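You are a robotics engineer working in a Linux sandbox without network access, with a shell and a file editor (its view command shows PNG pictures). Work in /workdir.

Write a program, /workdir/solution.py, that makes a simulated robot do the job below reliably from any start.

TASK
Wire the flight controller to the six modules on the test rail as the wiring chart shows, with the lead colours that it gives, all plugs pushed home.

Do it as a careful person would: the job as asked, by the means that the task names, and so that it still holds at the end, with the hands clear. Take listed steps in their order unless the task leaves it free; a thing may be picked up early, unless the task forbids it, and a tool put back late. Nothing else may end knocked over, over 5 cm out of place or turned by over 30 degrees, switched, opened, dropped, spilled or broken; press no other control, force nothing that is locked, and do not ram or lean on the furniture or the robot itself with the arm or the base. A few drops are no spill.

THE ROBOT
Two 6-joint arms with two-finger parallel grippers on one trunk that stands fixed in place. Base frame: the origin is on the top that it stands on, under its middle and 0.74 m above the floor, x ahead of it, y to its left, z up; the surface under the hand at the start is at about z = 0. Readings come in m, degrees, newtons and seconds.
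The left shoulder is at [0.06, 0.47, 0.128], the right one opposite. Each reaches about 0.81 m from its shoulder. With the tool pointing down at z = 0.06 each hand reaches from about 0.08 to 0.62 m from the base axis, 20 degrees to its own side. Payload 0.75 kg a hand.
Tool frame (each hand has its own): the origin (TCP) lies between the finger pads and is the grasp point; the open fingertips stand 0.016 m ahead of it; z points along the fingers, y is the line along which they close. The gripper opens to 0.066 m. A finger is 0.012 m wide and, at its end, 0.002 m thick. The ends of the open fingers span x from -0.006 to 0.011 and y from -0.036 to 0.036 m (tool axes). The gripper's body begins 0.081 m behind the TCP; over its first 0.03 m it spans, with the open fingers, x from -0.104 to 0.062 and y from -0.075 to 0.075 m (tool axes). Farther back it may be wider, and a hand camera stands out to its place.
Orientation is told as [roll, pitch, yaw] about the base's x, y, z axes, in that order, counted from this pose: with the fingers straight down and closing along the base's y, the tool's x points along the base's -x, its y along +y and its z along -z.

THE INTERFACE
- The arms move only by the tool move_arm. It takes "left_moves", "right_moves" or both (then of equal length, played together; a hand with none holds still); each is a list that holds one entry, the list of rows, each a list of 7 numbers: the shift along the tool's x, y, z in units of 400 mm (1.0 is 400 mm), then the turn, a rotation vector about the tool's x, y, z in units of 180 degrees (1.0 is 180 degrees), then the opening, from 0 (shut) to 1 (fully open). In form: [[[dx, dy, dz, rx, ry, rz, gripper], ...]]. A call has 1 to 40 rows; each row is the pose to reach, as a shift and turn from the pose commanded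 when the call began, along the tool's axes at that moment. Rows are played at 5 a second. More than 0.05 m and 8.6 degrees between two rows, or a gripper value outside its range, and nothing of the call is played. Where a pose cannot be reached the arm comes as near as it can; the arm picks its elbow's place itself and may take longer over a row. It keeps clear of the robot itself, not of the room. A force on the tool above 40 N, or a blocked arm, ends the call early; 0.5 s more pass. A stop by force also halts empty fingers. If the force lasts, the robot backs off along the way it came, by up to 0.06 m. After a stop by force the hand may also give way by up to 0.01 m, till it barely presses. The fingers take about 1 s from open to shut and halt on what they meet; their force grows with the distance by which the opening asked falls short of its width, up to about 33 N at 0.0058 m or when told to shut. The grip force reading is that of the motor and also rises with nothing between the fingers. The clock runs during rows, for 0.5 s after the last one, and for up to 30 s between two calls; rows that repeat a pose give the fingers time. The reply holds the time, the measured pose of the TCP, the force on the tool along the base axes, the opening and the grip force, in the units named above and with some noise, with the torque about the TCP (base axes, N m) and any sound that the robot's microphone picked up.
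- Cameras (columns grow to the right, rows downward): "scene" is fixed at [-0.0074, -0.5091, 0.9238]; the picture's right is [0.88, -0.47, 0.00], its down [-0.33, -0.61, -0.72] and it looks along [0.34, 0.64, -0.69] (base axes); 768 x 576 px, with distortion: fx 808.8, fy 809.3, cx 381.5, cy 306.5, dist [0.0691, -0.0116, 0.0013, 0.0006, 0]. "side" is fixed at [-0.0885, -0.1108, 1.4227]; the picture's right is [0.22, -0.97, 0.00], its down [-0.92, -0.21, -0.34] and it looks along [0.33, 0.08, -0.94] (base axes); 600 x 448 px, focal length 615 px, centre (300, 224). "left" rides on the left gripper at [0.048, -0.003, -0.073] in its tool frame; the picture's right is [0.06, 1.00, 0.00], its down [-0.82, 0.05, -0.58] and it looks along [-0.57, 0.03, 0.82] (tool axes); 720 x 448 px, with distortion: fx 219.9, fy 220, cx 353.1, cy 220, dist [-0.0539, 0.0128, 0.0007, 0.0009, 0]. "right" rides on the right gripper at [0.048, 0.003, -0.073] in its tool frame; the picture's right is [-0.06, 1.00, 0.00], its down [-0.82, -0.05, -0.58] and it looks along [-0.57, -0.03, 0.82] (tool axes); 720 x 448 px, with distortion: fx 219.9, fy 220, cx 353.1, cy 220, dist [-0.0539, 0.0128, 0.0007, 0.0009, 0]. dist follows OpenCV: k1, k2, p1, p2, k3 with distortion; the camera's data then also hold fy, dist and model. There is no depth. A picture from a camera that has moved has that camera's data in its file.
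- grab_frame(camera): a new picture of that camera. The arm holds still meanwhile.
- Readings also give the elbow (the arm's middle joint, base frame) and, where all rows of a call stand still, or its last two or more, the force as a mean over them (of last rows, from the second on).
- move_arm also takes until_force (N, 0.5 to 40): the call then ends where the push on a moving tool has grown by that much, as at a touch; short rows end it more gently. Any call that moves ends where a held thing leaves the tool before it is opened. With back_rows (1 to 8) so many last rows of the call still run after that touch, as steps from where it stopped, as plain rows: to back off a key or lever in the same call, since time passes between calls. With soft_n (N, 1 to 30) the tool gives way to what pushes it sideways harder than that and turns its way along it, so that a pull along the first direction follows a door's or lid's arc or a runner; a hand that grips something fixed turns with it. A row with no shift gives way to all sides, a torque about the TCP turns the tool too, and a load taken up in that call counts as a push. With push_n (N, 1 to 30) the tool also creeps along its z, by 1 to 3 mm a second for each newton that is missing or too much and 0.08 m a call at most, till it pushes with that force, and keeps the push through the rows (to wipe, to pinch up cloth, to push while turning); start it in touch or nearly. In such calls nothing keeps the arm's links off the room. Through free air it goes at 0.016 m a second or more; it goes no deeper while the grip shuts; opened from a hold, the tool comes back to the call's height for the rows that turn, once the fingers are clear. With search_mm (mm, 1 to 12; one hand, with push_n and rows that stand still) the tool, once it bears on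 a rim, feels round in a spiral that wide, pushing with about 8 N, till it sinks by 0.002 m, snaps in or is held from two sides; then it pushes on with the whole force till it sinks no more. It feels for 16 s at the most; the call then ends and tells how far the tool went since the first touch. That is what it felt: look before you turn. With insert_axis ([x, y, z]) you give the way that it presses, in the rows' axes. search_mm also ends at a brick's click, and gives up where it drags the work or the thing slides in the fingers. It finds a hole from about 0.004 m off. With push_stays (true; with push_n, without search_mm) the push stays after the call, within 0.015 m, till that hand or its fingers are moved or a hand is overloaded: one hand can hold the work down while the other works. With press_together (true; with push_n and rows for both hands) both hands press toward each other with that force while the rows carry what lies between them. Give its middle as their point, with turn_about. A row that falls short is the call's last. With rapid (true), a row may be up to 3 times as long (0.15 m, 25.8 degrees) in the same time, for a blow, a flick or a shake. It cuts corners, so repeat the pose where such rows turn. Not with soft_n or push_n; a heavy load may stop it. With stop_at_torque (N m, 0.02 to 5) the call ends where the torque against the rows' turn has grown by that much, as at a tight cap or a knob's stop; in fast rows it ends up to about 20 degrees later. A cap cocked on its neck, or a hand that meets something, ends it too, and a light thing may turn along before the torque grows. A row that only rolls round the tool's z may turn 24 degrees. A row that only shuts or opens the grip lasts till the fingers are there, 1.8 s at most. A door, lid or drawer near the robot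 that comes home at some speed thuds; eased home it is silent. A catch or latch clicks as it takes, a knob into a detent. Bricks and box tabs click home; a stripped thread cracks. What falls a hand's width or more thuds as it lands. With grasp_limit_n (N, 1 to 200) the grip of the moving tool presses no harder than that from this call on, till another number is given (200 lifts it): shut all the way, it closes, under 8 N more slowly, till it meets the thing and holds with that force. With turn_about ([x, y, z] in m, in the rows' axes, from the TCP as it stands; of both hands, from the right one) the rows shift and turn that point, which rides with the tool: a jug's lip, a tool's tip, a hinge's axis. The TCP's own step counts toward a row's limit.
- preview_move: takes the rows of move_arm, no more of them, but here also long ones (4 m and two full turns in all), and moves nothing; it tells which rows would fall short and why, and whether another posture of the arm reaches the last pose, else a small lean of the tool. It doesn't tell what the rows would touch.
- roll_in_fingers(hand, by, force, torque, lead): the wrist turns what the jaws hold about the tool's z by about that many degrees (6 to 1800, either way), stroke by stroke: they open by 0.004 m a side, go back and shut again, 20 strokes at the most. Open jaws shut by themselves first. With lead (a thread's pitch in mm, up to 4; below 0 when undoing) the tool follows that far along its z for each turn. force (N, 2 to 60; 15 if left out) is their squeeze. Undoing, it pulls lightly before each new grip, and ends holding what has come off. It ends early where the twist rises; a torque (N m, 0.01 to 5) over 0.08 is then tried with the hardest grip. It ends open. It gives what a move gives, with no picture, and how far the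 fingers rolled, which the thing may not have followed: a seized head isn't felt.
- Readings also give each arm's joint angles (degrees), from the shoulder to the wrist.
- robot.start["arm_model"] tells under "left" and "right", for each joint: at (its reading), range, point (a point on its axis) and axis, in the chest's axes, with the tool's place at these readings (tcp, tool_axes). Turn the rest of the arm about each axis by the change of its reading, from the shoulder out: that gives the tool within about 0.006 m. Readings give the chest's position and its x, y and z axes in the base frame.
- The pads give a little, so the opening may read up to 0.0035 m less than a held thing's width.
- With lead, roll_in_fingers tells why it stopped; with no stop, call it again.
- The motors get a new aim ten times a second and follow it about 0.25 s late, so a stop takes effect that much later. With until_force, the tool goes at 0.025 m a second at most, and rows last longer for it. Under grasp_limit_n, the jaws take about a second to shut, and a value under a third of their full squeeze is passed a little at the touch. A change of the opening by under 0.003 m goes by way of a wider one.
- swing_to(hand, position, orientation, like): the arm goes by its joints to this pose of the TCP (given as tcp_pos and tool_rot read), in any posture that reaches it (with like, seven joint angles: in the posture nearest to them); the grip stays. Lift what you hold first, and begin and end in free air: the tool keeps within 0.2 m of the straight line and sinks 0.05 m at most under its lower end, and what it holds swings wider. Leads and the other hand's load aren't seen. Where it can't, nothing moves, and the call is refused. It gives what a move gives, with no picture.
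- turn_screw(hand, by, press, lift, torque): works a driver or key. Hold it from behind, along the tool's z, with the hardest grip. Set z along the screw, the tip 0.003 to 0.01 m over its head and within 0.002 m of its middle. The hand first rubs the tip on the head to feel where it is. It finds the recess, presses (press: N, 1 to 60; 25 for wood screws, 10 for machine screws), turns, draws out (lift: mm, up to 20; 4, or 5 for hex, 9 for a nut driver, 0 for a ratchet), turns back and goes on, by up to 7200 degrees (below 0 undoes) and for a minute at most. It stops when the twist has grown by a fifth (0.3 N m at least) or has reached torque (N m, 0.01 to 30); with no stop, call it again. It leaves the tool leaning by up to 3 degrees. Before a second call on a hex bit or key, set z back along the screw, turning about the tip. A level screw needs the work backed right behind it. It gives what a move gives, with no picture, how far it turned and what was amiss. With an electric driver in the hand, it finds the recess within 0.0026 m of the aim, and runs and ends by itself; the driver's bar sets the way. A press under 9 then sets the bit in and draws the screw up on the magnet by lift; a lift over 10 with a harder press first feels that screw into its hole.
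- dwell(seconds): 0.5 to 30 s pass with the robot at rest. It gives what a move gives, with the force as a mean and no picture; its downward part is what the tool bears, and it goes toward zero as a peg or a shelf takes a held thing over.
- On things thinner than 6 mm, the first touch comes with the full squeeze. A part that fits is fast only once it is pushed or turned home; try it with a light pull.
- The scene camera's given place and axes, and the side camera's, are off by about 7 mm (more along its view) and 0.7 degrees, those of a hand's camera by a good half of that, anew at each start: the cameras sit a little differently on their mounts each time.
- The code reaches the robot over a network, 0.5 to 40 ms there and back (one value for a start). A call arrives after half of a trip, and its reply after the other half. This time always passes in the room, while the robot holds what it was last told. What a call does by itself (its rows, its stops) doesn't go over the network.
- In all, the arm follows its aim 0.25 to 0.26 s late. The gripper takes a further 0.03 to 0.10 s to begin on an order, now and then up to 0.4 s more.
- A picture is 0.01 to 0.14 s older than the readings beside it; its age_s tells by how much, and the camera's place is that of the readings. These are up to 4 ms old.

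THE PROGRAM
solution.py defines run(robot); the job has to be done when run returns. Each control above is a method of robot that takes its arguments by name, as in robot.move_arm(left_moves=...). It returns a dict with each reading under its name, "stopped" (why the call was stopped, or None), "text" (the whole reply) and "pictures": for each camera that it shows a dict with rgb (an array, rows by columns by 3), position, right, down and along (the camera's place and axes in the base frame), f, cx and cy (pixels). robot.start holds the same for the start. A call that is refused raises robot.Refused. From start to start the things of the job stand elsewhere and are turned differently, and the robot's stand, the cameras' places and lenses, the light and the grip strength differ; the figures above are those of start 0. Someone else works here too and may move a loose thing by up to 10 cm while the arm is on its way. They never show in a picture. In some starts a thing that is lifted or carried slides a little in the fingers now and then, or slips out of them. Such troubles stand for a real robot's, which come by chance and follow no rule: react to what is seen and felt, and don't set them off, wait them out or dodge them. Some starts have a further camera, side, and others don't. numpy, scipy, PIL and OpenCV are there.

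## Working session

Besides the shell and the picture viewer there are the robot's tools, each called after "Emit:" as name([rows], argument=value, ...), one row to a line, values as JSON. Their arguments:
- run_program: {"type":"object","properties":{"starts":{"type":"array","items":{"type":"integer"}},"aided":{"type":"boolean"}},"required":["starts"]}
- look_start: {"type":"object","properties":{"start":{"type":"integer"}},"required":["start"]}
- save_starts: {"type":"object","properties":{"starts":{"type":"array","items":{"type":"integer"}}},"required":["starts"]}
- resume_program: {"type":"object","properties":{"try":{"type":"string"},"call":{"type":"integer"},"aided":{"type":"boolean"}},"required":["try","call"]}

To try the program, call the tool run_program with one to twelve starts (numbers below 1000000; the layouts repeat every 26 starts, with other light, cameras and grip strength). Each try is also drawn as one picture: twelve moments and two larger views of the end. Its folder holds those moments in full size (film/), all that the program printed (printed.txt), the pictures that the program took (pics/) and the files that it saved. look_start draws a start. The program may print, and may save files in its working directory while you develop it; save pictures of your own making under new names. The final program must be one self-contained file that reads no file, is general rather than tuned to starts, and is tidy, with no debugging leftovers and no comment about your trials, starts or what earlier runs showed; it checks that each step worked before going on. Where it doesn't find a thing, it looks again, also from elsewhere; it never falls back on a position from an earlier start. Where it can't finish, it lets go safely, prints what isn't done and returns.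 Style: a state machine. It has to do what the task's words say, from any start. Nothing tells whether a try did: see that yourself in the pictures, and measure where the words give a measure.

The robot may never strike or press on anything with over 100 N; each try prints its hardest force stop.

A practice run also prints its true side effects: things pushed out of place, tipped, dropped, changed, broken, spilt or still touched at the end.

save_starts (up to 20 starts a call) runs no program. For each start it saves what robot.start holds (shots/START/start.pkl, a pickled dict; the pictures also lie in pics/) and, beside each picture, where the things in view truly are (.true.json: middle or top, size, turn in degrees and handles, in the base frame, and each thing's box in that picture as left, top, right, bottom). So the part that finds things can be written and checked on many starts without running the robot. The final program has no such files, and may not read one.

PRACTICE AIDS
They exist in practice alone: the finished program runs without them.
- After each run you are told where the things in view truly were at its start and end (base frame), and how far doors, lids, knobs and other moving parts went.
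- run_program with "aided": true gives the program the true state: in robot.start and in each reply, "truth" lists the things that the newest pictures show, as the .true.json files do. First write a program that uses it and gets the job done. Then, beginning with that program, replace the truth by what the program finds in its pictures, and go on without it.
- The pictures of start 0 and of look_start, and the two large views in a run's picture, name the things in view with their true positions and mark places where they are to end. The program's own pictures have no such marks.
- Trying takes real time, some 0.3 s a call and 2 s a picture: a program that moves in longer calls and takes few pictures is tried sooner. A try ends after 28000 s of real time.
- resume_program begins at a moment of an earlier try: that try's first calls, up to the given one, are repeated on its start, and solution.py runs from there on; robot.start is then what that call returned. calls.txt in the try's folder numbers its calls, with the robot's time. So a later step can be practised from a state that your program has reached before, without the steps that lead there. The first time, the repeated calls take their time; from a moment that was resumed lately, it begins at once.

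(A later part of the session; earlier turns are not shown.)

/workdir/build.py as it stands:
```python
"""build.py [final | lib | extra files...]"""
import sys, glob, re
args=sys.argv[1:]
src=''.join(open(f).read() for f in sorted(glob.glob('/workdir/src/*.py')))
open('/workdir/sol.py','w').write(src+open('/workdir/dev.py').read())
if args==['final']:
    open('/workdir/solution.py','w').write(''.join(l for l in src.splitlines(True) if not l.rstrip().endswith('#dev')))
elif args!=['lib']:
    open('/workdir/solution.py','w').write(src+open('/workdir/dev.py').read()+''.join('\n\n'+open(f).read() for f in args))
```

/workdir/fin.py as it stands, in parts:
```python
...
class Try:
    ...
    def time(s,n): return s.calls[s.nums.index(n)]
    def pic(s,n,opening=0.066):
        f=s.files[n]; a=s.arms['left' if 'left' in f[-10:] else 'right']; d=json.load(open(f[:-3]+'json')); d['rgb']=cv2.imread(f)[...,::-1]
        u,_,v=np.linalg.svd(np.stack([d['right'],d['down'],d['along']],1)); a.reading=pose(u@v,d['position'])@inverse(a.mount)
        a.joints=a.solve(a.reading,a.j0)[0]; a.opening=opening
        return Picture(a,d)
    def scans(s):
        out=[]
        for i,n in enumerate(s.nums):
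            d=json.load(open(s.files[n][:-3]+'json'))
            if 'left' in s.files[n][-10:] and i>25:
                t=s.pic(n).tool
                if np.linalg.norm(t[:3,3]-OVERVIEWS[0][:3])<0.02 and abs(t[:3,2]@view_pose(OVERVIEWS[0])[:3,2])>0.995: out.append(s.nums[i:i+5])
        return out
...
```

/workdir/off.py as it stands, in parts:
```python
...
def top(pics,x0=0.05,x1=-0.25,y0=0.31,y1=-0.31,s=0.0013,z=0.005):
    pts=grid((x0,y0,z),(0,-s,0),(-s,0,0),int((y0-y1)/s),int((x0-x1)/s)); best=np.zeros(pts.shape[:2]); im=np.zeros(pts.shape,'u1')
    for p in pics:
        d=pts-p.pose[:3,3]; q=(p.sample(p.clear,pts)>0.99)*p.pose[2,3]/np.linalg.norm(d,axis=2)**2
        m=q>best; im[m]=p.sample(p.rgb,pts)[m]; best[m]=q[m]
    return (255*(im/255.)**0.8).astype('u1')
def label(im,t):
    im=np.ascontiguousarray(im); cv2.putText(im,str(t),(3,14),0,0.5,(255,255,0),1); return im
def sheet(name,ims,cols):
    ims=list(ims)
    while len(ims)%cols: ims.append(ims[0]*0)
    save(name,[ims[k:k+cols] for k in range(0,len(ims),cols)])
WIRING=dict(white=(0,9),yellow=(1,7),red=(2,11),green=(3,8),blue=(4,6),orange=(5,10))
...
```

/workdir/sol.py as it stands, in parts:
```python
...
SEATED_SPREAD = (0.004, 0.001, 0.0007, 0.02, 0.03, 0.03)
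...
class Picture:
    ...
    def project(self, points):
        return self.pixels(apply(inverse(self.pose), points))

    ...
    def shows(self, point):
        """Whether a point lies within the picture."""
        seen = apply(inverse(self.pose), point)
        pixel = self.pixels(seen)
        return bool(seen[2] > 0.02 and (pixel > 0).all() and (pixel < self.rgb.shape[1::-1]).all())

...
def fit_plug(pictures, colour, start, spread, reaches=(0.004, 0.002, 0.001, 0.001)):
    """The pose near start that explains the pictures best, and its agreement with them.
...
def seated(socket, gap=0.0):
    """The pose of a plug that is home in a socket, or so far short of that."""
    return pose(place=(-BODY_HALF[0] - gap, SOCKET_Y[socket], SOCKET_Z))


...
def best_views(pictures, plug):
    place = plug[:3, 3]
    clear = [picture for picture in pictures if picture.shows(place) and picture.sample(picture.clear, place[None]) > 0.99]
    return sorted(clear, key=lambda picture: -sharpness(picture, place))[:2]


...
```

View /workdir/runs/035_start241/film.png

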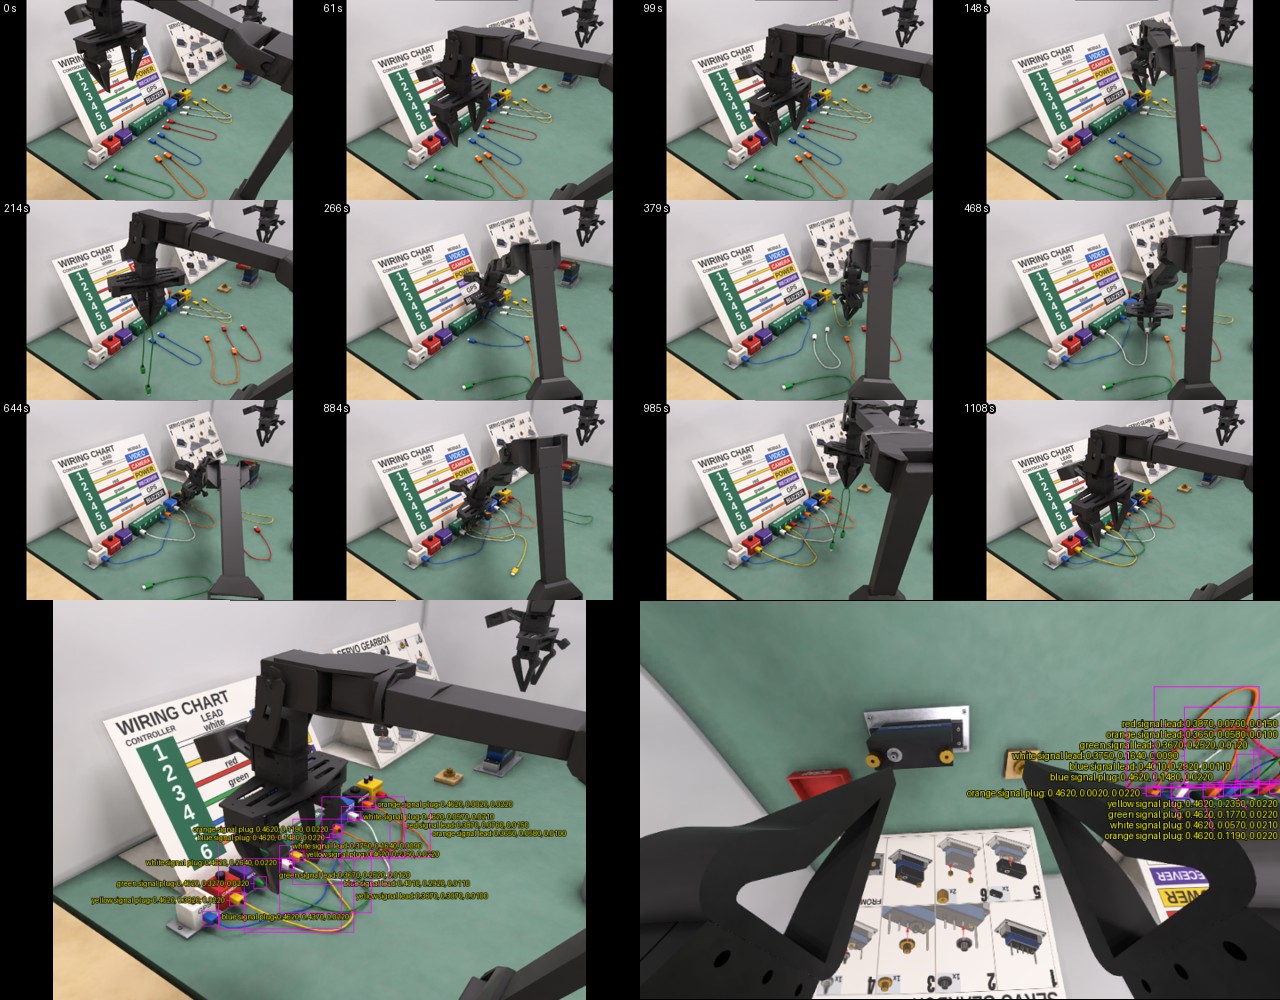

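Emit:
run_program(starts=[223,224,225,226,227,228,229,230], aided=false)

```text
start 223: the program ran to its end; ended at 944 s after 760 calls; force stops 0; side effects: none; picture: runs/036_start223/film.png
truly, at the start (base frame, m): blue signal lead middle [0.256, 0.217, 0.002]; blue signal plug middle [0.358, 0.236, 0.005], turned -92.0 degrees; blue signal plug middle [0.357, 0.192, 0.005], turned -92.0 degrees; yellow signal lead middle [0.256, -0.034, 0.002]; yellow signal plug middle [0.356, -0.006, 0.005], turned -86.0 degrees; yellow signal plug middle [0.359, -0.049, 0.005], turned -86.0 degrees; green signal lead middle [0.311, 0.454, 0.002]; green signal plug middle [0.414, 0.46, 0.005], turned -99.0 degrees; green signal plug middle [0.408, 0.417, 0.005], turned -99.0 degrees; white signal lead middle [0.28, 0.051, 0.002]; white signal plug middle [0.378, 0.085, 0.005], turned -83.0 degrees; white signal plug middle [0.383, 0.041, 0.005], turned -83.0 degrees; orange signal lead middle [0.342, 0.271, 0.002]; orange signal plug middle [0.44, 0.295, 0.005], turned -83.0 degrees; orange signal plug middle [0.445, 0.252, 0.005], turned -83.0 degrees; red signal lead middle [0.332, 0.142, 0.002]
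truly, at the end (base frame, m): blue signal lead middle [0.399, 0.293, 0.016]; blue signal plug middle [0.462, 0.437, 0.022], turned -90.0 degrees; blue signal plug middle [0.462, 0.148, 0.022], turned -90.0 degrees; yellow signal lead middle [0.367, 0.309, 0.009]; yellow signal plug middle [0.462, 0.382, 0.022], turned -90.0 degrees; yellow signal plug middle [0.462, 0.235, 0.022], turned -90.0 degrees; green signal lead middle [0.367, 0.256, 0.013]; green signal plug middle [0.462, 0.327, 0.022], turned -90.0 degrees; green signal plug middle [0.462, 0.177, 0.023], turned -90.0 degrees; white signal lead middle [0.375, 0.161, 0.01]; white signal plug middle [0.462, 0.265, 0.022], turned -90.0 degrees; white signal plug middle [0.462, 0.057, 0.022], turned -90.0 degrees; orange signal lead middle [0.365, 0.069, 0.011]; orange signal plug middle [0.462, 0.119, 0.023], turned -90.0 degrees; orange signal plug middle [0.462, 0.002, 0.022], turned -92.0 degrees; red signal lead middle [0.389, 0.077, 0.011]
All six leads are wired.

start 224: the program ran to its end; ended at 1019 s after 807 calls; force stops 0; side effects: none; picture: runs/036_start224/film.png
truly, at the start (base frame, m): blue signal lead middle [0.281, 0.224, 0.003]; blue signal plug middle [0.379, 0.258, 0.005], turned -87.0 degrees; blue signal plug middle [0.385, 0.214, 0.005], turned -86.0 degrees; yellow signal lead middle [0.269, -0.007, 0.003]; yellow signal plug middle [0.366, -0.031, 0.005], turned -117.0 degrees; yellow signal plug middle [0.355, -0.071, 0.005], turned -115.0 degrees; green signal lead middle [0.302, 0.453, 0.002]; green signal plug middle [0.403, 0.475, 0.005], turned -90.0 degrees; green signal plug middle [0.403, 0.431, 0.005], turned -90.0 degrees; white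 signal lead middle [0.325, 0.04, 0.004]; white signal plug middle [0.429, 0.06, 0.005], turned -91.0 degrees; white signal plug middle [0.424, 0.017, 0.005], turned -92.0 degrees; orange signal lead middle [0.288, 0.389, 0.002]; orange signal plug middle [0.39, 0.368, 0.005], turned -114.0 degrees; orange signal plug middle [0.372, 0.328, 0.005], turned -114.0 degrees; red signal lead middle [0.329, 0.197, 0.002]
truly, at the end (base frame, m): blue signal lead middle [0.399, 0.292, 0.016]; blue signal plug middle [0.462, 0.437, 0.022], turned -90.0 degrees; blue signal plug middle [0.462, 0.148, 0.022], turned -90.0 degrees; yellow signal lead middle [0.369, 0.312, 0.013]; yellow signal plug middle [0.462, 0.382, 0.022], turned -90.0 degrees; yellow signal plug middle [0.462, 0.235, 0.022], turned -90.0 degrees; green signal lead middle [0.368, 0.246, 0.013]; green signal plug middle [0.462, 0.177, 0.022], turned 90.0 degrees; green signal plug middle [0.462, 0.327, 0.022], turned 90.0 degrees; white signal lead middle [0.376, 0.156, 0.01]; white signal plug middle [0.462, 0.057, 0.022], turned 90.0 degrees; white signal plug middle [0.462, 0.264, 0.022], turned 90.0 degrees; orange signal lead middle [0.365, 0.061, 0.013]; orange signal plug middle [0.462, 0.002, 0.022], turned 90.0 degrees; orange signal plug middle [0.462, 0.119, 0.022], turned 90.0 degrees; red signal lead middle [0.388, 0.077, 0.012]
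green lead: its cable slipped or caught while it was lifted
All six leads are wired.

start 225: the program ran to its end; ended at 849 s after 685 calls; force stops 0; side effects: none; picture: runs/036_start225/film.png
truly, at the start (base frame, m): blue signal lead middle [0.351, 0.262, 0.002]; blue signal plug middle [0.454, 0.266, 0.005], turned -100.0 degrees; blue signal plug middle [0.446, 0.223, 0.005], turned -100.0 degrees; yellow signal lead middle [0.351, 0.023, 0.002]; yellow signal plug middle [0.446, -0.019, 0.005], turned -126.0 degrees; yellow signal plug middle [0.42, -0.055, 0.005], turned -126.0 degrees; green signal lead middle [0.341, 0.373, 0.002]; green signal plug middle [0.418, 0.442, 0.005], turned -61.0 degrees; green signal plug middle [0.44, 0.403, 0.005], turned -61.0 degrees; white signal lead middle [0.338, 0.016, 0.004]; white signal plug middle [0.42, 0.084, 0.005], turned -62.0 degrees; white signal plug middle [0.436, 0.041, 0.005], turned -60.0 degrees; orange signal lead middle [0.274, 0.294, 0.004]; orange signal plug middle [0.363, 0.347, 0.005], turned -73.0 degrees; orange signal plug middle [0.377, 0.305, 0.005], turned -72.0 degrees; red signal lead middle [0.298, 0.136, 0.002]
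truly, at the end (base frame, m): blue signal lead middle [0.401, 0.292, 0.01]; blue signal plug middle [0.462, 0.437, 0.022], turned -90.0 degrees; blue signal plug middle [0.462, 0.148, 0.022], turned -90.0 degrees; yellow signal lead middle [0.367, 0.307, 0.01]; yellow signal plug middle [0.462, 0.382, 0.022], turned -90.0 degrees; yellow signal plug middle [0.462, 0.235, 0.022], turned -90.0 degrees; green signal lead middle [0.367, 0.25, 0.009]; green signal plug middle [0.462, 0.327, 0.022], turned -90.0 degrees; green signal plug middle [0.462, 0.177, 0.022], turned -90.0 degrees; white signal lead middle [0.376, 0.161, 0.009]; white signal plug middle [0.462, 0.264, 0.022], turned -90.0 degrees; white signal plug middle [0.462, 0.057, 0.022], turned -90.0 degrees; orange signal lead middle [0.364, 0.06, 0.011]; orange signal plug middle [0.462, 0.119, 0.022], turned -90.0 degrees; orange signal plug middle [0.462, 0.002, 0.022], turned -90.0 degrees; red signal lead middle [0.388, 0.078, 0.012]
All six leads are wired.

start 226: the program ran to its end; ended at 1128 s after 903 calls; force stops 0; side effects: none; picture: runs/036_start226/film.png
truly, at the start (base frame, m): blue signal lead middle [0.261, 0.214, 0.002]; blue signal plug middle [0.363, 0.233, 0.005], turned -92.0 degrees; blue signal plug middle [0.362, 0.189, 0.005], turned -92.0 degrees; yellow signal lead middle [0.294, -0.068, 0.002]; yellow signal plug middle [0.397, -0.054, 0.005], turned -94.0 degrees; yellow signal plug middle [0.393, -0.098, 0.005], turned -94.0 degrees; green signal lead middle [0.227, 0.352, 0.003]; green signal plug middle [0.304, 0.426, 0.005], turned -58.0 degrees; green signal plug middle [0.322, 0.385, 0.005], turned -58.0 degrees; white signal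 lead middle [0.262, 0.059, 0.002]; white signal plug middle [0.359, 0.094, 0.005], turned -83.0 degrees; white signal plug middle [0.365, 0.05, 0.005], turned -83.0 degrees; orange signal lead middle [0.295, 0.346, 0.002]; orange signal plug middle [0.398, 0.362, 0.005], turned -93.0 degrees; orange signal plug middle [0.394, 0.318, 0.005], turned -93.0 degrees; red signal lead middle [0.343, 0.155, 0.002]
truly, at the end (base frame, m): blue signal lead middle [0.4, 0.292, 0.014]; blue signal plug middle [0.462, 0.437, 0.022], turned -90.0 degrees; blue signal plug middle [0.462, 0.148, 0.022], turned -90.0 degrees; yellow signal lead middle [0.367, 0.304, 0.01]; yellow signal plug middle [0.462, 0.382, 0.022], turned -90.0 degrees; yellow signal plug middle [0.462, 0.235, 0.022], turned -90.0 degrees; green signal lead middle [0.368, 0.25, 0.01]; green signal plug middle [0.462, 0.327, 0.022], turned -90.0 degrees; green signal plug middle [0.462, 0.177, 0.022], turned -90.0 degrees; white signal lead middle [0.376, 0.161, 0.009]; white signal plug middle [0.462, 0.264, 0.022], turned -90.0 degrees; white signal plug middle [0.462, 0.057, 0.022], turned -90.0 degrees; orange signal lead middle [0.365, 0.053, 0.011]; orange signal plug middle [0.462, 0.119, 0.022], turned -90.0 degrees; orange signal plug middle [0.462, 0.002, 0.022], turned -90.0 degrees; red signal lead middle [0.39, 0.074, 0.01]
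All six leads are wired.

start 227: the program ran to its end; ended at 955 s after 774 calls; force stops 0; side effects: none; picture: runs/036_start227/film.png
truly, at the start (base frame, m): blue signal lead middle [0.287, 0.246, 0.002]; blue signal plug middle [0.39, 0.255, 0.005], turned -97.0 degrees; blue signal plug middle [0.384, 0.211, 0.005], turned -97.0 degrees; yellow signal lead middle [0.268, 0.025, 0.004]; yellow signal plug middle [0.371, -0.002, 0.005], turned -119.0 degrees; yellow signal plug middle [0.347, -0.039, 0.005], turned -117.0 degrees; green signal lead middle [0.265, 0.411, 0.002]; green signal plug middle [0.354, 0.462, 0.005], turned -68.0 degrees; green signal plug middle [0.361, 0.442, 0.005], turned -66.0 degrees; white signal lead middle [0.336, -0.001, 0.002]; white signal plug middle [0.437, 0.023, 0.005], turned -89.0 degrees; white signal plug middle [0.437, -0.021, 0.005], turned -89.0 degrees; orange signal lead middle [0.343, 0.365, 0.002]; orange signal plug middle [0.444, 0.387, 0.005], turned -91.0 degrees; orange signal plug middle [0.445, 0.343, 0.005], turned -91.0 degrees; red signal lead middle [0.266, 0.076, 0.003]
truly, at the end (base frame, m): blue signal lead middle [0.401, 0.293, 0.011]; blue signal plug middle [0.462, 0.437, 0.022], turned -90.0 degrees; blue signal plug middle [0.462, 0.148, 0.023], turned -91.0 degrees; yellow signal lead middle [0.367, 0.302, 0.012]; yellow signal plug middle [0.462, 0.235, 0.022], turned 90.0 degrees; yellow signal plug middle [0.462, 0.382, 0.023], turned 90.0 degrees; green signal lead middle [0.367, 0.245, 0.013]; green signal plug middle [0.462, 0.327, 0.022], turned -90.0 degrees; green signal plug middle [0.462, 0.177, 0.022], turned -90.0 degrees; white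 signal lead middle [0.375, 0.162, 0.012]; white signal plug middle [0.462, 0.264, 0.022], turned -90.0 degrees; white signal plug middle [0.462, 0.057, 0.022], turned -91.0 degrees; orange signal lead middle [0.364, 0.059, 0.01]; orange signal plug middle [0.462, 0.119, 0.022], turned -90.0 degrees; orange signal plug middle [0.462, 0.002, 0.021], turned -90.0 degrees; red signal lead middle [0.389, 0.076, 0.009]
white lead: its plug didn't go in
All six leads are wired.

start 228: the program ran to its end; ended at 935 s after 770 calls; force stops 0; side effects: none; picture: runs/036_start228/film.png
truly, at the start (base frame, m): blue signal lead middle [0.328, 0.227, 0.002]; blue signal plug middle [0.429, 0.252, 0.005], turned -88.0 degrees; blue signal plug middle [0.43, 0.208, 0.005], turned -88.0 degrees; yellow signal lead middle [0.358, -0.102, 0.002]; yellow signal plug middle [0.454, -0.062, 0.005], turned -80.0 degrees; yellow signal plug middle [0.462, -0.105, 0.005], turned -80.0 degrees; green signal lead middle [0.335, 0.37, 0.002]; green signal plug middle [0.416, 0.428, 0.005], turned -58.0 degrees; green signal plug middle [0.44, 0.39, 0.005], turned -58.0 degrees; white signal lead middle [0.286, 0.024, 0.002]; white signal plug middle [0.36, 0.097, 0.005], turned -59.0 degrees; white signal plug middle [0.384, 0.06, 0.005], turned -58.0 degrees; orange signal lead middle [0.246, 0.304, 0.002]; orange signal plug middle [0.345, 0.333, 0.005], turned -86.0 degrees; orange signal plug middle [0.348, 0.289, 0.005], turned -86.0 degrees; red signal lead middle [0.346, 0.088, 0.003]
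truly, at the end (base frame, m): blue signal lead middle [0.401, 0.292, 0.011]; blue signal plug middle [0.462, 0.437, 0.022], turned -90.0 degrees; blue signal plug middle [0.462, 0.148, 0.022], turned -90.0 degrees; yellow signal lead middle [0.367, 0.304, 0.011]; yellow signal plug middle [0.462, 0.382, 0.023], turned -90.0 degrees; yellow signal plug middle [0.462, 0.235, 0.022], turned -90.0 degrees; green signal lead middle [0.368, 0.262, 0.011]; green signal plug middle [0.462, 0.327, 0.022], turned -90.0 degrees; green signal plug middle [0.462, 0.177, 0.022], turned -90.0 degrees; white signal lead middle [0.376, 0.16, 0.008]; white signal plug middle [0.462, 0.264, 0.022], turned -90.0 degrees; white signal plug middle [0.462, 0.057, 0.021], turned -90.0 degrees; orange signal lead middle [0.365, 0.061, 0.01]; orange signal plug middle [0.462, 0.119, 0.022], turned -90.0 degrees; orange signal plug middle [0.462, 0.002, 0.022], turned -90.0 degrees; red signal lead middle [0.387, 0.077, 0.014]
All six leads are wired.

start 229: the program ran to its end; ended at 1089 s after 870 calls; force stops 0; side effects: none; picture: runs/036_start229/film.png
truly, at the start (base frame, m): blue signal lead middle [0.262, 0.218, 0.002]; blue signal plug middle [0.36, 0.252, 0.005], turned -83.0 degrees; blue signal plug middle [0.366, 0.208, 0.005], turned -83.0 degrees; yellow signal lead middle [0.329, -0.01, 0.002]; yellow signal plug middle [0.432, -0.007, 0.005], turned -101.0 degrees; yellow signal plug middle [0.424, -0.05, 0.005], turned -101.0 degrees; green signal lead middle [0.325, 0.493, 0.002]; green signal plug middle [0.424, 0.462, 0.005], turned -120.0 degrees; green signal plug middle [0.403, 0.423, 0.005], turned -120.0 degrees; white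 signal lead middle [0.259, 0.049, 0.002]; white signal plug middle [0.36, 0.073, 0.005], turned -89.0 degrees; white signal plug middle [0.361, 0.029, 0.005], turned -89.0 degrees; orange signal lead middle [0.342, 0.352, 0.002]; orange signal plug middle [0.443, 0.327, 0.005], turned -116.0 degrees; orange signal plug middle [0.423, 0.288, 0.005], turned -116.0 degrees; red signal lead middle [0.324, 0.172, 0.002]
truly, at the end (base frame, m): blue signal lead middle [0.401, 0.292, 0.012]; blue signal plug middle [0.462, 0.437, 0.022], turned -90.0 degrees; blue signal plug middle [0.462, 0.148, 0.022], turned -90.0 degrees; yellow signal lead middle [0.367, 0.306, 0.01]; yellow signal plug middle [0.462, 0.382, 0.022], turned -90.0 degrees; yellow signal plug middle [0.462, 0.235, 0.022], turned -90.0 degrees; green signal lead middle [0.367, 0.254, 0.01]; green signal plug middle [0.462, 0.327, 0.022], turned -90.0 degrees; green signal plug middle [0.462, 0.177, 0.022], turned -90.0 degrees; white signal lead middle [0.376, 0.16, 0.008]; white signal plug middle [0.462, 0.264, 0.022], turned -90.0 degrees; white signal plug middle [0.462, 0.057, 0.022], turned -90.0 degrees; orange signal lead middle [0.364, 0.062, 0.01]; orange signal plug middle [0.462, 0.119, 0.022], turned -90.0 degrees; orange signal plug middle [0.462, 0.002, 0.022], turned -90.0 degrees; red signal lead middle [0.391, 0.074, 0.009]
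red lead: its plug didn't go in
All six leads are wired.

start 230: the program ran to its end; ended at 1133 s after 890 calls; force stops 0; side effects: none; picture: runs/036_start230/film.png
truly, at the start (base frame, m): blue signal lead middle [0.328, 0.216, 0.002]; blue signal plug middle [0.426, 0.249, 0.005], turned -83.0 degrees; blue signal plug middle [0.431, 0.206, 0.005], turned -83.0 degrees; yellow signal lead middle [0.266, -0.093, 0.002]; yellow signal plug middle [0.335, -0.016, 0.005], turned -54.0 degrees; yellow signal plug middle [0.361, -0.052, 0.005], turned -54.0 degrees; green signal lead middle [0.239, 0.33, 0.003]; green signal plug middle [0.334, 0.37, 0.005], turned -80.0 degrees; green signal plug middle [0.342, 0.327, 0.005], turned -80.0 degrees; white signal lead middle [0.336, 0.093, 0.003]; white signal plug middle [0.428, 0.051, 0.005], turned -128.0 degrees; white signal plug middle [0.404, 0.013, 0.005], turned -126.0 degrees; orange signal lead middle [0.316, 0.374, 0.002]; orange signal plug middle [0.419, 0.364, 0.005], turned -108.0 degrees; orange signal plug middle [0.405, 0.322, 0.005], turned -108.0 degrees; red signal lead middle [0.279, 0.118, 0.003]
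truly, at the end (base frame, m): blue signal lead middle [0.4, 0.293, 0.015]; blue signal plug middle [0.462, 0.437, 0.022], turned -90.0 degrees; blue signal plug middle [0.462, 0.148, 0.022], turned -90.0 degrees; yellow signal lead middle [0.367, 0.311, 0.008]; yellow signal plug middle [0.462, 0.382, 0.022], turned -90.0 degrees; yellow signal plug middle [0.462, 0.235, 0.022], turned -90.0 degrees; green signal lead middle [0.367, 0.245, 0.014]; green signal plug middle [0.462, 0.327, 0.022], turned -90.0 degrees; green signal plug middle [0.462, 0.177, 0.022], turned -90.0 degrees; white signal lead middle [0.377, 0.162, 0.009]; white signal plug middle [0.462, 0.264, 0.022], turned -90.0 degrees; white signal plug middle [0.462, 0.057, 0.022], turned -91.0 degrees; orange signal lead middle [0.364, 0.06, 0.012]; orange signal plug middle [0.462, 0.119, 0.022], turned -90.0 degrees; orange signal plug middle [0.461, 0.002, 0.023], turned -90.0 degrees; red signal lead middle [0.388, 0.076, 0.009]
green lead: the fingers didn't get its cable alone
All six leads are wired.
```

```bash
cd /workdir && python3 build.py lib && md5sum solution.py && cat > tmp/t_red.py <<'EOF'
from fin import *
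import sol
sol.trace=lambda *a:None
run=int(sys.argv[1]); ims=[]
for st in map(int,sys.argv[2:]):
    T=Try(run,st); pics=[T.pic(n) for n in T.nums[-11:]]; out=[]
    for c,ss in WIRING.items():
        for s in ss:
            v=best_views([p for p in pics if p.shows(seated(s)[:3,3])],seated(s))
            plug,score=fit_plug(v,c,seated(s),SEATED_SPREAD); gap=1000*(seated(s)[0,3]-plug[0,3])
            out.append((c,s,round(float(gap),1),round(float(score),2)))
            if c=='red':
                cpx=v[0].project(plug[:3,3]); im=cv2.getRectSubPix((255*(v[0].rgb/255.)**0.7).astype('u1'),(120,80),tuple(map(float,cpx)))
                ims.append(label(cv2.resize(im,None,fx=3,fy=3,interpolation=cv2.INTER_CUBIC)[::-1,::-1],f'{st} socket {s}'))
    print(st,'red',[o[1:] for o in out if o[0]=='red'],'others gap',min(o[2] for o in out if o[0]!='red'),max(o[2] for o in out if o[0]!='red'))
sheet('a',ims,4)
EOF
./py tmp/t_red.py 36 223 224 225 226 227 228 229 230
```

```text
d919a90a39fc42f3b5b489144f921c29  solution.py
223 red [(2, 0.0, 0.93), (11, 0.5, 0.93)] others gap -0.6 0.1
224 red [(2, 0.0, 0.91), (11, -0.5, 0.89)] others gap -0.7 0.1
225 red [(2, 0.3, 0.9), (11, -0.4, 0.89)] others gap -0.3 0.1
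226 red [(2, 0.2, 0.91), (11, -0.1, 0.89)] others gap -0.5 0.4
227 red [(2, -0.4, 0.9), (11, 0.1, 0.87)] others gap -0.4 1.0
228 red [(2, -0.2, 0.89), (11, -0.3, 0.89)] others gap -0.6 0.4
229 red [(2, -0.1, 0.9), (11, -0.1, 0.89)] others gap -0.7 0.5
230 red [(2, -0.0, 0.9), (11, 0.9, 0.9)] others gap -0.5 0.4
```

View /workdir/tmp/a.png

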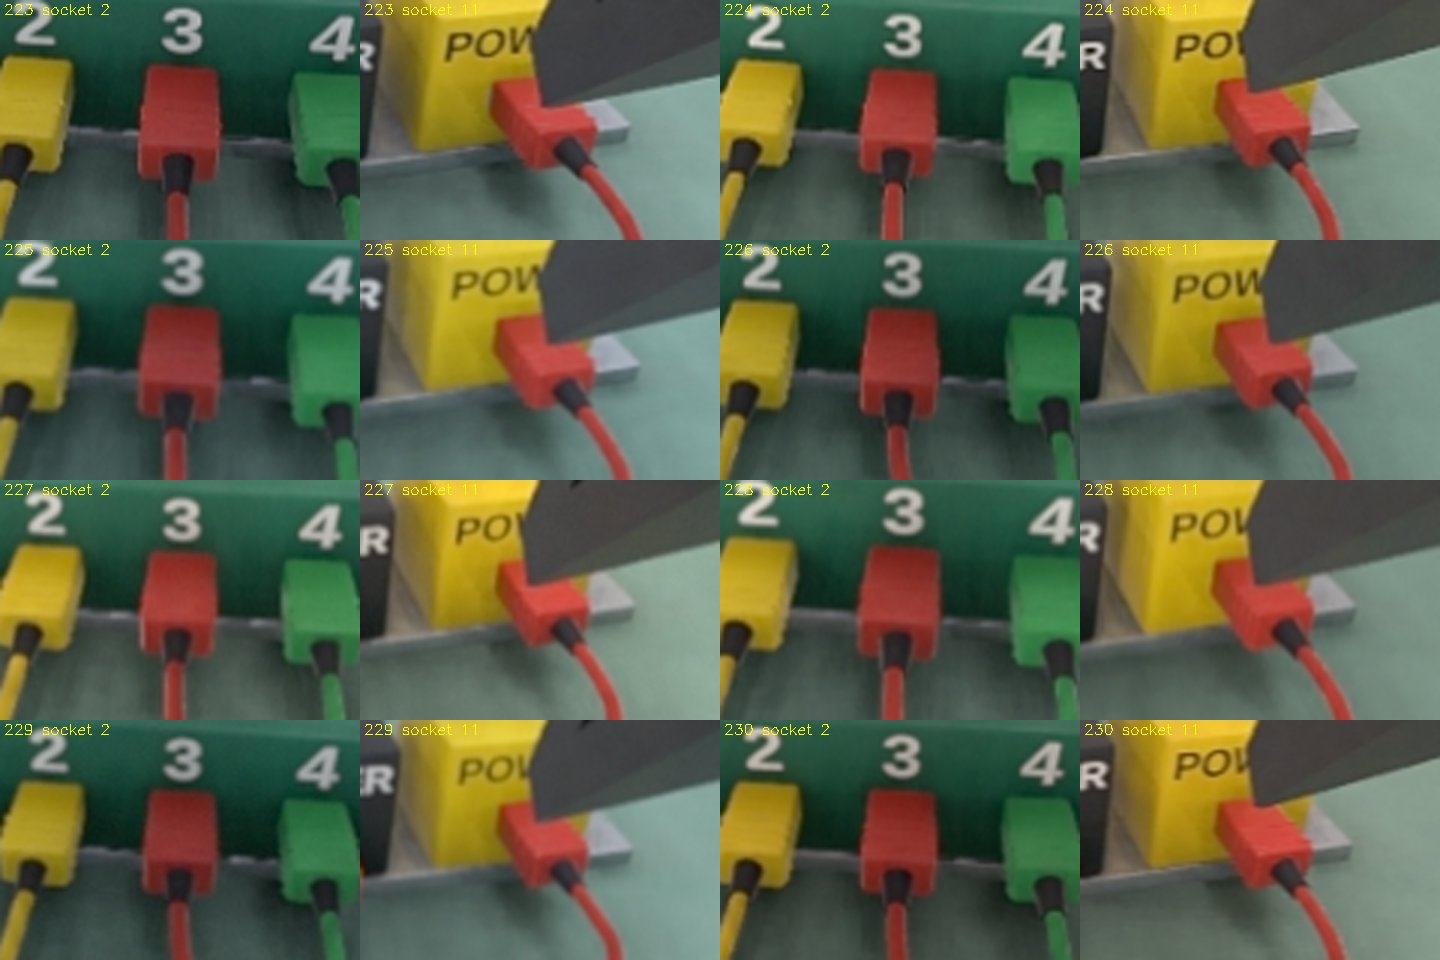

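Emit:
run_program(starts=[231,232,233,234,235,236,237,238], aided=false)

```text
start 231: the program ran to its end; ended at 1016 s after 821 calls; force stops 0; side effects: none; picture: runs/037_start231/film.png
truly, at the start (base frame, m): blue signal lead middle [0.336, 0.23, 0.006]; blue signal plug middle [0.436, 0.25, 0.005], turned -88.0 degrees; blue signal plug middle [0.437, 0.206, 0.005], turned -88.0 degrees; yellow signal lead middle [0.312, 0.0, 0.002]; yellow signal plug middle [0.416, 0.0, 0.005], turned -102.0 degrees; yellow signal plug middle [0.407, -0.043, 0.005], turned -102.0 degrees; green signal lead middle [0.27, 0.422, 0.002]; green signal plug middle [0.373, 0.417, 0.005], turned -105.0 degrees; green signal plug middle [0.362, 0.375, 0.005], turned -105.0 degrees; white signal lead middle [0.25, 0.096, 0.002]; white signal plug middle [0.353, 0.09, 0.005], turned -106.0 degrees; white signal plug middle [0.341, 0.047, 0.005], turned -106.0 degrees; orange signal lead middle [0.253, 0.253, 0.002]; orange signal plug middle [0.355, 0.233, 0.005], turned -113.0 degrees; orange signal plug middle [0.337, 0.193, 0.005], turned -113.0 degrees; red signal lead middle [0.344, 0.139, 0.002]
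truly, at the end (base frame, m): blue signal lead middle [0.4, 0.293, 0.011]; blue signal plug middle [0.462, 0.437, 0.022], turned -90.0 degrees; blue signal plug middle [0.462, 0.148, 0.023], turned -91.0 degrees; yellow signal lead middle [0.367, 0.307, 0.011]; yellow signal plug middle [0.462, 0.382, 0.022], turned -90.0 degrees; yellow signal plug middle [0.462, 0.235, 0.022], turned -90.0 degrees; green signal lead middle [0.367, 0.247, 0.012]; green signal plug middle [0.462, 0.177, 0.023], turned 90.0 degrees; green signal plug middle [0.462, 0.327, 0.022], turned 90.0 degrees; white signal lead middle [0.376, 0.161, 0.009]; white signal plug middle [0.462, 0.264, 0.022], turned -90.0 degrees; white signal plug middle [0.462, 0.057, 0.022], turned -91.0 degrees; orange signal lead middle [0.364, 0.061, 0.01]; orange signal plug middle [0.462, 0.119, 0.022], turned -89.0 degrees; orange signal plug middle [0.462, 0.002, 0.022], turned -90.0 degrees; red signal lead middle [0.388, 0.078, 0.012]
All six leads are wired.

start 232: the program ran to its end; ended at 970 s after 775 calls; force stops 0; side effects: none; picture: runs/037_start232/film.png
truly, at the start (base frame, m): blue signal lead middle [0.319, 0.228, 0.002]; blue signal plug middle [0.415, 0.267, 0.005], turned -80.0 degrees; blue signal plug middle [0.422, 0.224, 0.005], turned -80.0 degrees; yellow signal lead middle [0.355, -0.116, 0.002]; yellow signal plug middle [0.424, -0.038, 0.005], turned -54.0 degrees; yellow signal plug middle [0.45, -0.074, 0.005], turned -54.0 degrees; green signal lead middle [0.29, 0.357, 0.003]; green signal plug middle [0.362, 0.431, 0.005], turned -57.0 degrees; green signal plug middle [0.387, 0.396, 0.005], turned -57.0 degrees; white signal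 lead middle [0.216, 0.114, 0.003]; white signal plug middle [0.316, 0.14, 0.005], turned -88.0 degrees; white signal plug middle [0.318, 0.096, 0.005], turned -88.0 degrees; orange signal lead middle [0.275, 0.325, 0.003]; orange signal plug middle [0.377, 0.343, 0.005], turned -89.0 degrees; orange signal plug middle [0.376, 0.302, 0.005], turned -91.0 degrees; red signal lead middle [0.332, 0.103, 0.002]
truly, at the end (base frame, m): blue signal lead middle [0.401, 0.293, 0.011]; blue signal plug middle [0.462, 0.437, 0.022], turned -90.0 degrees; blue signal plug middle [0.462, 0.148, 0.023], turned -90.0 degrees; yellow signal lead middle [0.367, 0.306, 0.011]; yellow signal plug middle [0.462, 0.382, 0.023], turned -90.0 degrees; yellow signal plug middle [0.462, 0.235, 0.022], turned -90.0 degrees; green signal lead middle [0.367, 0.251, 0.01]; green signal plug middle [0.462, 0.327, 0.022], turned -90.0 degrees; green signal plug middle [0.462, 0.177, 0.022], turned -90.0 degrees; white signal lead middle [0.376, 0.161, 0.01]; white signal plug middle [0.462, 0.264, 0.022], turned -90.0 degrees; white signal plug middle [0.462, 0.057, 0.022], turned -90.0 degrees; orange signal lead middle [0.366, 0.068, 0.011]; orange signal plug middle [0.462, 0.119, 0.022], turned -90.0 degrees; orange signal plug middle [0.462, 0.002, 0.022], turned -90.0 degrees; red signal lead middle [0.387, 0.077, 0.014]
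red lead: its plug lies on its side or under a cable
All six leads are wired.

start 233: the program ran to its end; ended at 1000 s after 799 calls; force stops 0; side effects: none; picture: runs/037_start233/film.png
truly, at the start (base frame, m): blue signal lead middle [0.262, 0.249, 0.003]; blue signal plug middle [0.366, 0.25, 0.005], turned -102.0 degrees; blue signal plug middle [0.356, 0.205, 0.005], turned -100.0 degrees; yellow signal lead middle [0.259, -0.003, 0.002]; yellow signal plug middle [0.361, -0.024, 0.005], turned -113.0 degrees; yellow signal plug middle [0.343, -0.064, 0.005], turned -113.0 degrees; green signal lead middle [0.341, 0.496, 0.002]; green signal plug middle [0.444, 0.486, 0.005], turned -108.0 degrees; green signal plug middle [0.43, 0.444, 0.005], turned -108.0 degrees; white signal lead middle [0.35, 0.04, 0.002]; white signal plug middle [0.449, 0.071, 0.005], turned -85.0 degrees; white signal plug middle [0.453, 0.028, 0.005], turned -85.0 degrees; orange signal lead middle [0.273, 0.34, 0.002]; orange signal plug middle [0.372, 0.37, 0.005], turned -85.0 degrees; orange signal plug middle [0.375, 0.326, 0.005], turned -85.0 degrees; red signal lead middle [0.342, 0.195, 0.002]
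truly, at the end (base frame, m): blue signal lead middle [0.4, 0.293, 0.012]; blue signal plug middle [0.462, 0.437, 0.022], turned -90.0 degrees; blue signal plug middle [0.462, 0.149, 0.023], turned -92.0 degrees; yellow signal lead middle [0.367, 0.306, 0.011]; yellow signal plug middle [0.462, 0.382, 0.022], turned -90.0 degrees; yellow signal plug middle [0.462, 0.235, 0.022], turned -90.0 degrees; green signal lead middle [0.367, 0.253, 0.01]; green signal plug middle [0.462, 0.327, 0.022], turned -90.0 degrees; green signal plug middle [0.462, 0.177, 0.022], turned -90.0 degrees; white signal lead middle [0.376, 0.161, 0.008]; white signal plug middle [0.462, 0.264, 0.022], turned -90.0 degrees; white signal plug middle [0.462, 0.057, 0.022], turned -91.0 degrees; orange signal lead middle [0.364, 0.062, 0.013]; orange signal plug middle [0.461, 0.119, 0.023], turned -91.0 degrees; orange signal plug middle [0.462, 0.002, 0.023], turned -90.0 degrees; red signal lead middle [0.388, 0.077, 0.01]
All six leads are wired.

start 234: the program ran to its end; ended at 2926 s after 2746 calls; force stops 0; side effects: none; picture: runs/037_start234/film.png
truly, at the start (base frame, m): blue signal lead middle [0.308, 0.17, 0.005]; blue signal plug middle [0.389, 0.229, 0.005], turned -71.0 degrees; blue signal plug middle [0.399, 0.214, 0.005], turned -52.0 degrees; yellow signal lead middle [0.479, -0.048, 0.023]; yellow signal plug middle [0.564, -0.054, 0.005], turned -130.0 degrees; yellow signal plug middle [0.562, -0.093, 0.006], turned -132.0 degrees; green signal lead middle [0.342, 0.481, 0.002]; green signal plug middle [0.439, 0.444, 0.005], turned -123.0 degrees; green signal plug middle [0.415, 0.407, 0.005], turned -123.0 degrees; white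 signal lead middle [0.222, 0.163, 0.003]; white signal plug middle [0.31, 0.024, 0.005], turned -154.0 degrees; white signal plug middle [0.07, 0.225, 0.005], turned 67.0 degrees; orange signal lead middle [0.337, 0.281, 0.002]; orange signal plug middle [0.431, 0.303, 0.005], turned -76.0 degrees; orange signal plug middle [0.442, 0.261, 0.005], turned -76.0 degrees; red signal lead middle [0.337, 0.14, 0.003]
truly, at the end (base frame, m): blue signal lead middle [0.403, 0.294, 0.012]; blue signal plug middle [0.462, 0.437, 0.022], turned -90.0 degrees; blue signal plug middle [0.462, 0.148, 0.022], turned -90.0 degrees; yellow signal lead middle [0.373, 0.327, 0.009]; yellow signal plug middle [0.462, 0.235, 0.022], turned 90.0 degrees; yellow signal plug middle [0.462, 0.382, 0.022], turned 91.0 degrees; green signal lead middle [0.367, 0.252, 0.008]; green signal plug middle [0.462, 0.327, 0.022], turned -90.0 degrees; green signal plug middle [0.462, 0.177, 0.022], turned -90.0 degrees; white signal lead middle [0.376, 0.16, 0.01]; white signal plug middle [0.462, 0.057, 0.022], turned 90.0 degrees; white signal plug middle [0.462, 0.264, 0.022], turned 90.0 degrees; orange signal lead middle [0.367, 0.077, 0.009]; orange signal plug middle [0.462, 0.119, 0.022], turned -90.0 degrees; orange signal plug middle [0.462, 0.002, 0.022], turned -91.0 degrees; red signal lead middle [0.388, 0.077, 0.01]
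yellow lead: the fingers didn't get down beside its plug
yellow lead: the fingers didn't get down beside its plug
All six leads are wired.

start 235: the program ran to its end; ended at 918 s after 736 calls; force stops 0; side effects: none; picture: runs/037_start235/film.png
truly, at the start (base frame, m): blue signal lead middle [0.277, 0.226, 0.002]; blue signal plug middle [0.376, 0.254, 0.005], turned -86.0 degrees; blue signal plug middle [0.379, 0.211, 0.005], turned -86.0 degrees; yellow signal lead middle [0.319, -0.086, 0.002]; yellow signal plug middle [0.407, -0.031, 0.005], turned -70.0 degrees; yellow signal plug middle [0.422, -0.072, 0.005], turned -70.0 degrees; green signal lead middle [0.253, 0.37, 0.003]; green signal plug middle [0.333, 0.437, 0.005], turned -65.0 degrees; green signal plug middle [0.352, 0.399, 0.005], turned -64.0 degrees; white signal lead middle [0.346, 0.111, 0.003]; white signal plug middle [0.443, 0.073, 0.005], turned -124.0 degrees; white signal plug middle [0.419, 0.037, 0.005], turned -124.0 degrees; orange signal lead middle [0.313, 0.365, 0.002]; orange signal plug middle [0.418, 0.378, 0.005], turned -95.0 degrees; orange signal plug middle [0.41, 0.334, 0.005], turned -94.0 degrees; red signal lead middle [0.316, 0.161, 0.003]
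truly, at the end (base frame, m): blue signal lead middle [0.401, 0.292, 0.011]; blue signal plug middle [0.462, 0.437, 0.022], turned -90.0 degrees; blue signal plug middle [0.462, 0.148, 0.022], turned -90.0 degrees; yellow signal lead middle [0.367, 0.306, 0.01]; yellow signal plug middle [0.462, 0.382, 0.022], turned -90.0 degrees; yellow signal plug middle [0.462, 0.235, 0.022], turned -90.0 degrees; green signal lead middle [0.367, 0.249, 0.011]; green signal plug middle [0.462, 0.327, 0.022], turned -90.0 degrees; green signal plug middle [0.462, 0.177, 0.022], turned -90.0 degrees; white signal lead middle [0.376, 0.16, 0.008]; white signal plug middle [0.462, 0.264, 0.022], turned -90.0 degrees; white signal plug middle [0.462, 0.057, 0.022], turned -90.0 degrees; orange signal lead middle [0.365, 0.063, 0.009]; orange signal plug middle [0.462, 0.119, 0.022], turned -90.0 degrees; orange signal plug middle [0.462, 0.002, 0.022], turned -90.0 degrees; red signal lead middle [0.388, 0.077, 0.013]
All six leads are wired.

start 236: the program ran to its end; ended at 1049 s after 832 calls; force stops 0; side effects: none; picture: runs/037_start236/film.png
truly, at the start (base frame, m): blue signal lead middle [0.274, 0.251, 0.002]; blue signal plug middle [0.377, 0.24, 0.005], turned -108.0 degrees; blue signal plug middle [0.363, 0.198, 0.005], turned -109.0 degrees; yellow signal lead middle [0.323, -0.09, 0.002]; yellow signal plug middle [0.423, -0.062, 0.005], turned -87.0 degrees; yellow signal plug middle [0.425, -0.105, 0.005], turned -87.0 degrees; green signal lead middle [0.34, 0.504, 0.002]; green signal plug middle [0.441, 0.483, 0.005], turned -114.0 degrees; green signal plug middle [0.424, 0.443, 0.005], turned -114.0 degrees; white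 signal lead middle [0.208, 0.177, 0.002]; white signal plug middle [0.311, 0.192, 0.005], turned -94.0 degrees; white signal plug middle [0.308, 0.148, 0.005], turned -94.0 degrees; orange signal lead middle [0.227, 0.294, 0.003]; orange signal plug middle [0.32, 0.332, 0.005], turned -79.0 degrees; orange signal plug middle [0.332, 0.296, 0.005], turned -82.0 degrees; red signal lead middle [0.336, 0.114, 0.002]
truly, at the end (base frame, m): blue signal lead middle [0.4, 0.292, 0.015]; blue signal plug middle [0.462, 0.437, 0.022], turned -90.0 degrees; blue signal plug middle [0.462, 0.148, 0.022], turned -91.0 degrees; yellow signal lead middle [0.368, 0.311, 0.008]; yellow signal plug middle [0.462, 0.382, 0.022], turned -90.0 degrees; yellow signal plug middle [0.462, 0.235, 0.022], turned -90.0 degrees; green signal lead middle [0.367, 0.25, 0.015]; green signal plug middle [0.462, 0.327, 0.022], turned -90.0 degrees; green signal plug middle [0.462, 0.177, 0.022], turned -90.0 degrees; white signal lead middle [0.376, 0.161, 0.009]; white signal plug middle [0.462, 0.264, 0.022], turned -90.0 degrees; white signal plug middle [0.462, 0.057, 0.022], turned -90.0 degrees; orange signal lead middle [0.365, 0.061, 0.009]; orange signal plug middle [0.462, 0.119, 0.022], turned -90.0 degrees; orange signal plug middle [0.462, 0.002, 0.022], turned -90.0 degrees; red signal lead middle [0.388, 0.076, 0.014]
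yellow lead: the fingers didn't get its cable alone
yellow lead: the fingers didn't get its cable alone
All six leads are wired.

start 237: the program ran to its end; ended at 900 s after 723 calls; force stops 0; side effects: none; picture: runs/037_start237/film.png
truly, at the start (base frame, m): blue signal lead middle [0.345, 0.241, 0.002]; blue signal plug middle [0.449, 0.245, 0.005], turned -100.0 degrees; blue signal plug middle [0.441, 0.202, 0.005], turned -100.0 degrees; yellow signal lead middle [0.328, 0.001, 0.002]; yellow signal plug middle [0.431, -0.009, 0.005], turned -108.0 degrees; yellow signal plug middle [0.418, -0.051, 0.005], turned -108.0 degrees; green signal lead middle [0.275, 0.463, 0.002]; green signal plug middle [0.376, 0.444, 0.005], turned -113.0 degrees; green signal plug middle [0.359, 0.403, 0.005], turned -113.0 degrees; white signal lead middle [0.304, 0.096, 0.002]; white signal plug middle [0.406, 0.08, 0.005], turned -111.0 degrees; white signal plug middle [0.391, 0.039, 0.005], turned -111.0 degrees; orange signal lead middle [0.349, 0.36, 0.002]; orange signal plug middle [0.451, 0.342, 0.005], turned -112.0 degrees; orange signal plug middle [0.434, 0.302, 0.005], turned -112.0 degrees; red signal lead middle [0.263, 0.187, 0.003]
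truly, at the end (base frame, m): blue signal lead middle [0.4, 0.292, 0.016]; blue signal plug middle [0.462, 0.437, 0.022], turned -90.0 degrees; blue signal plug middle [0.462, 0.148, 0.022], turned -90.0 degrees; yellow signal lead middle [0.367, 0.31, 0.009]; yellow signal plug middle [0.462, 0.382, 0.022], turned -90.0 degrees; yellow signal plug middle [0.462, 0.235, 0.022], turned -90.0 degrees; green signal lead middle [0.367, 0.258, 0.014]; green signal plug middle [0.462, 0.327, 0.022], turned -90.0 degrees; green signal plug middle [0.462, 0.177, 0.022], turned -90.0 degrees; white signal lead middle [0.376, 0.16, 0.009]; white signal plug middle [0.462, 0.264, 0.022], turned -90.0 degrees; white signal plug middle [0.462, 0.057, 0.022], turned -90.0 degrees; orange signal lead middle [0.364, 0.063, 0.01]; orange signal plug middle [0.462, 0.119, 0.022], turned -90.0 degrees; orange signal plug middle [0.462, 0.002, 0.022], turned -90.0 degrees; red signal lead middle [0.389, 0.077, 0.01]
All six leads are wired.

start 238: the program ran to its end; ended at 946 s after 791 calls; force stops 0; side effects: none; picture: runs/037_start238/film.png
truly, at the start (base frame, m): blue signal lead middle [0.274, 0.227, 0.003]; blue signal plug middle [0.364, 0.278, 0.005], turned -72.0 degrees; blue signal plug middle [0.378, 0.236, 0.005], turned -72.0 degrees; yellow signal lead middle [0.282, -0.062, 0.002]; yellow signal plug middle [0.362, 0.003, 0.005], turned -64.0 degrees; yellow signal plug middle [0.382, -0.034, 0.005], turned -62.0 degrees; green signal lead middle [0.311, 0.429, 0.002]; green signal plug middle [0.415, 0.439, 0.005], turned -97.0 degrees; green signal plug middle [0.409, 0.395, 0.005], turned -97.0 degrees; white signal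 lead middle [0.338, 0.035, 0.002]; white signal plug middle [0.436, 0.07, 0.005], turned -82.0 degrees; white signal plug middle [0.442, 0.027, 0.005], turned -82.0 degrees; orange signal lead middle [0.341, 0.335, 0.002]; orange signal plug middle [0.445, 0.328, 0.005], turned -106.0 degrees; orange signal plug middle [0.432, 0.285, 0.005], turned -106.0 degrees; red signal lead middle [0.331, 0.202, 0.002]
truly, at the end (base frame, m): blue signal lead middle [0.401, 0.292, 0.011]; blue signal plug middle [0.462, 0.437, 0.022], turned -90.0 degrees; blue signal plug middle [0.462, 0.148, 0.022], turned -90.0 degrees; yellow signal lead middle [0.367, 0.306, 0.011]; yellow signal plug middle [0.462, 0.382, 0.022], turned -90.0 degrees; yellow signal plug middle [0.462, 0.235, 0.022], turned -90.0 degrees; green signal lead middle [0.368, 0.248, 0.009]; green signal plug middle [0.462, 0.327, 0.022], turned -90.0 degrees; green signal plug middle [0.462, 0.177, 0.022], turned -90.0 degrees; white signal lead middle [0.376, 0.161, 0.01]; white signal plug middle [0.462, 0.264, 0.022], turned -90.0 degrees; white signal plug middle [0.462, 0.057, 0.022], turned -90.0 degrees; orange signal lead middle [0.365, 0.063, 0.009]; orange signal plug middle [0.462, 0.119, 0.022], turned -90.0 degrees; orange signal plug middle [0.462, 0.002, 0.022], turned -90.0 degrees; red signal lead middle [0.387, 0.076, 0.015]
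yellow lead: the fingers didn't get its cable alone
All six leads are wired.
```

```bash
cd /workdir && ./py tmp/t_red.py 37 231 232 233 234 235 236 237 238 | grep " red "; cat > tmp/t_234.py <<'EOF'
from fin import *
T=Try(37,234); sc=T.scans(); print(len(sc),[x[0] for x in sc])
pick=sc[::max(1,len(sc)//19)][:20]
sheet('a',[label(top([T.pic(n) for n in x],x0=0.13,x1=-0.43,y0=0.35,y1=-0.35,s=0.0019),f'{x[0]} {T.time(x[0])}') for x in pick],4)
EOF
./py tmp/t_234.py
```

```text
231 red [(2, 0.0, 0.89), (11, -0.7, 0.85)] others gap -0.5 0.7
232 red [(2, -0.2, 0.92), (11, -0.4, 0.95)] others gap -0.7 0.2
233 red [(2, 0.2, 0.87), (11, -0.1, 0.91)] others gap -0.5 0.8
234 red [(2, -0.1, 0.92), (11, -0.9, 0.84)] others gap -0.5 1.0
235 red [(2, -0.2, 0.91), (11, -0.0, 0.89)] others gap -0.5 0.3
236 red [(2, -0.2, 0.89), (11, -0.5, 0.89)] others gap -0.6 0.1
237 red [(2, 0.2, 0.92), (11, -0.2, 0.88)] others gap -0.5 0.5
238 red [(2, -0.3, 0.9), (11, 0.2, 0.89)] others gap -0.8 0.6
91 [77, 106, 133, 164, 192, 236, 283, 308, 348, 400, 440, 479, 503, 543, 582, 606, 645, 684, 708, 746, 774, 804, 834, 862, 892, 921, 949, 977, 1006, 1035, 1063, 1091, 1121, 1149, 1179, 1206, 1234, 1263, 1292, 1313, 1343, 1370, 1398, 1426, 1455, 1485, 1514, 1542, 1571, 1598, 1627, 1656, 1684, 1713, 1743, 1772, 1800, 1830, 1858, 1886, 1913, 1943, 1970, 1999, 2028, 2057, 2086, 2115, 2143, 2173, 2202, 2231, 2260, 2289, 2317, 2346, 2375, 2405, 2434, 2463, 2490, 2518, 2547, 2568, 2596, 2623, 2650, 2678, 2706, 2734, 2762]
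```

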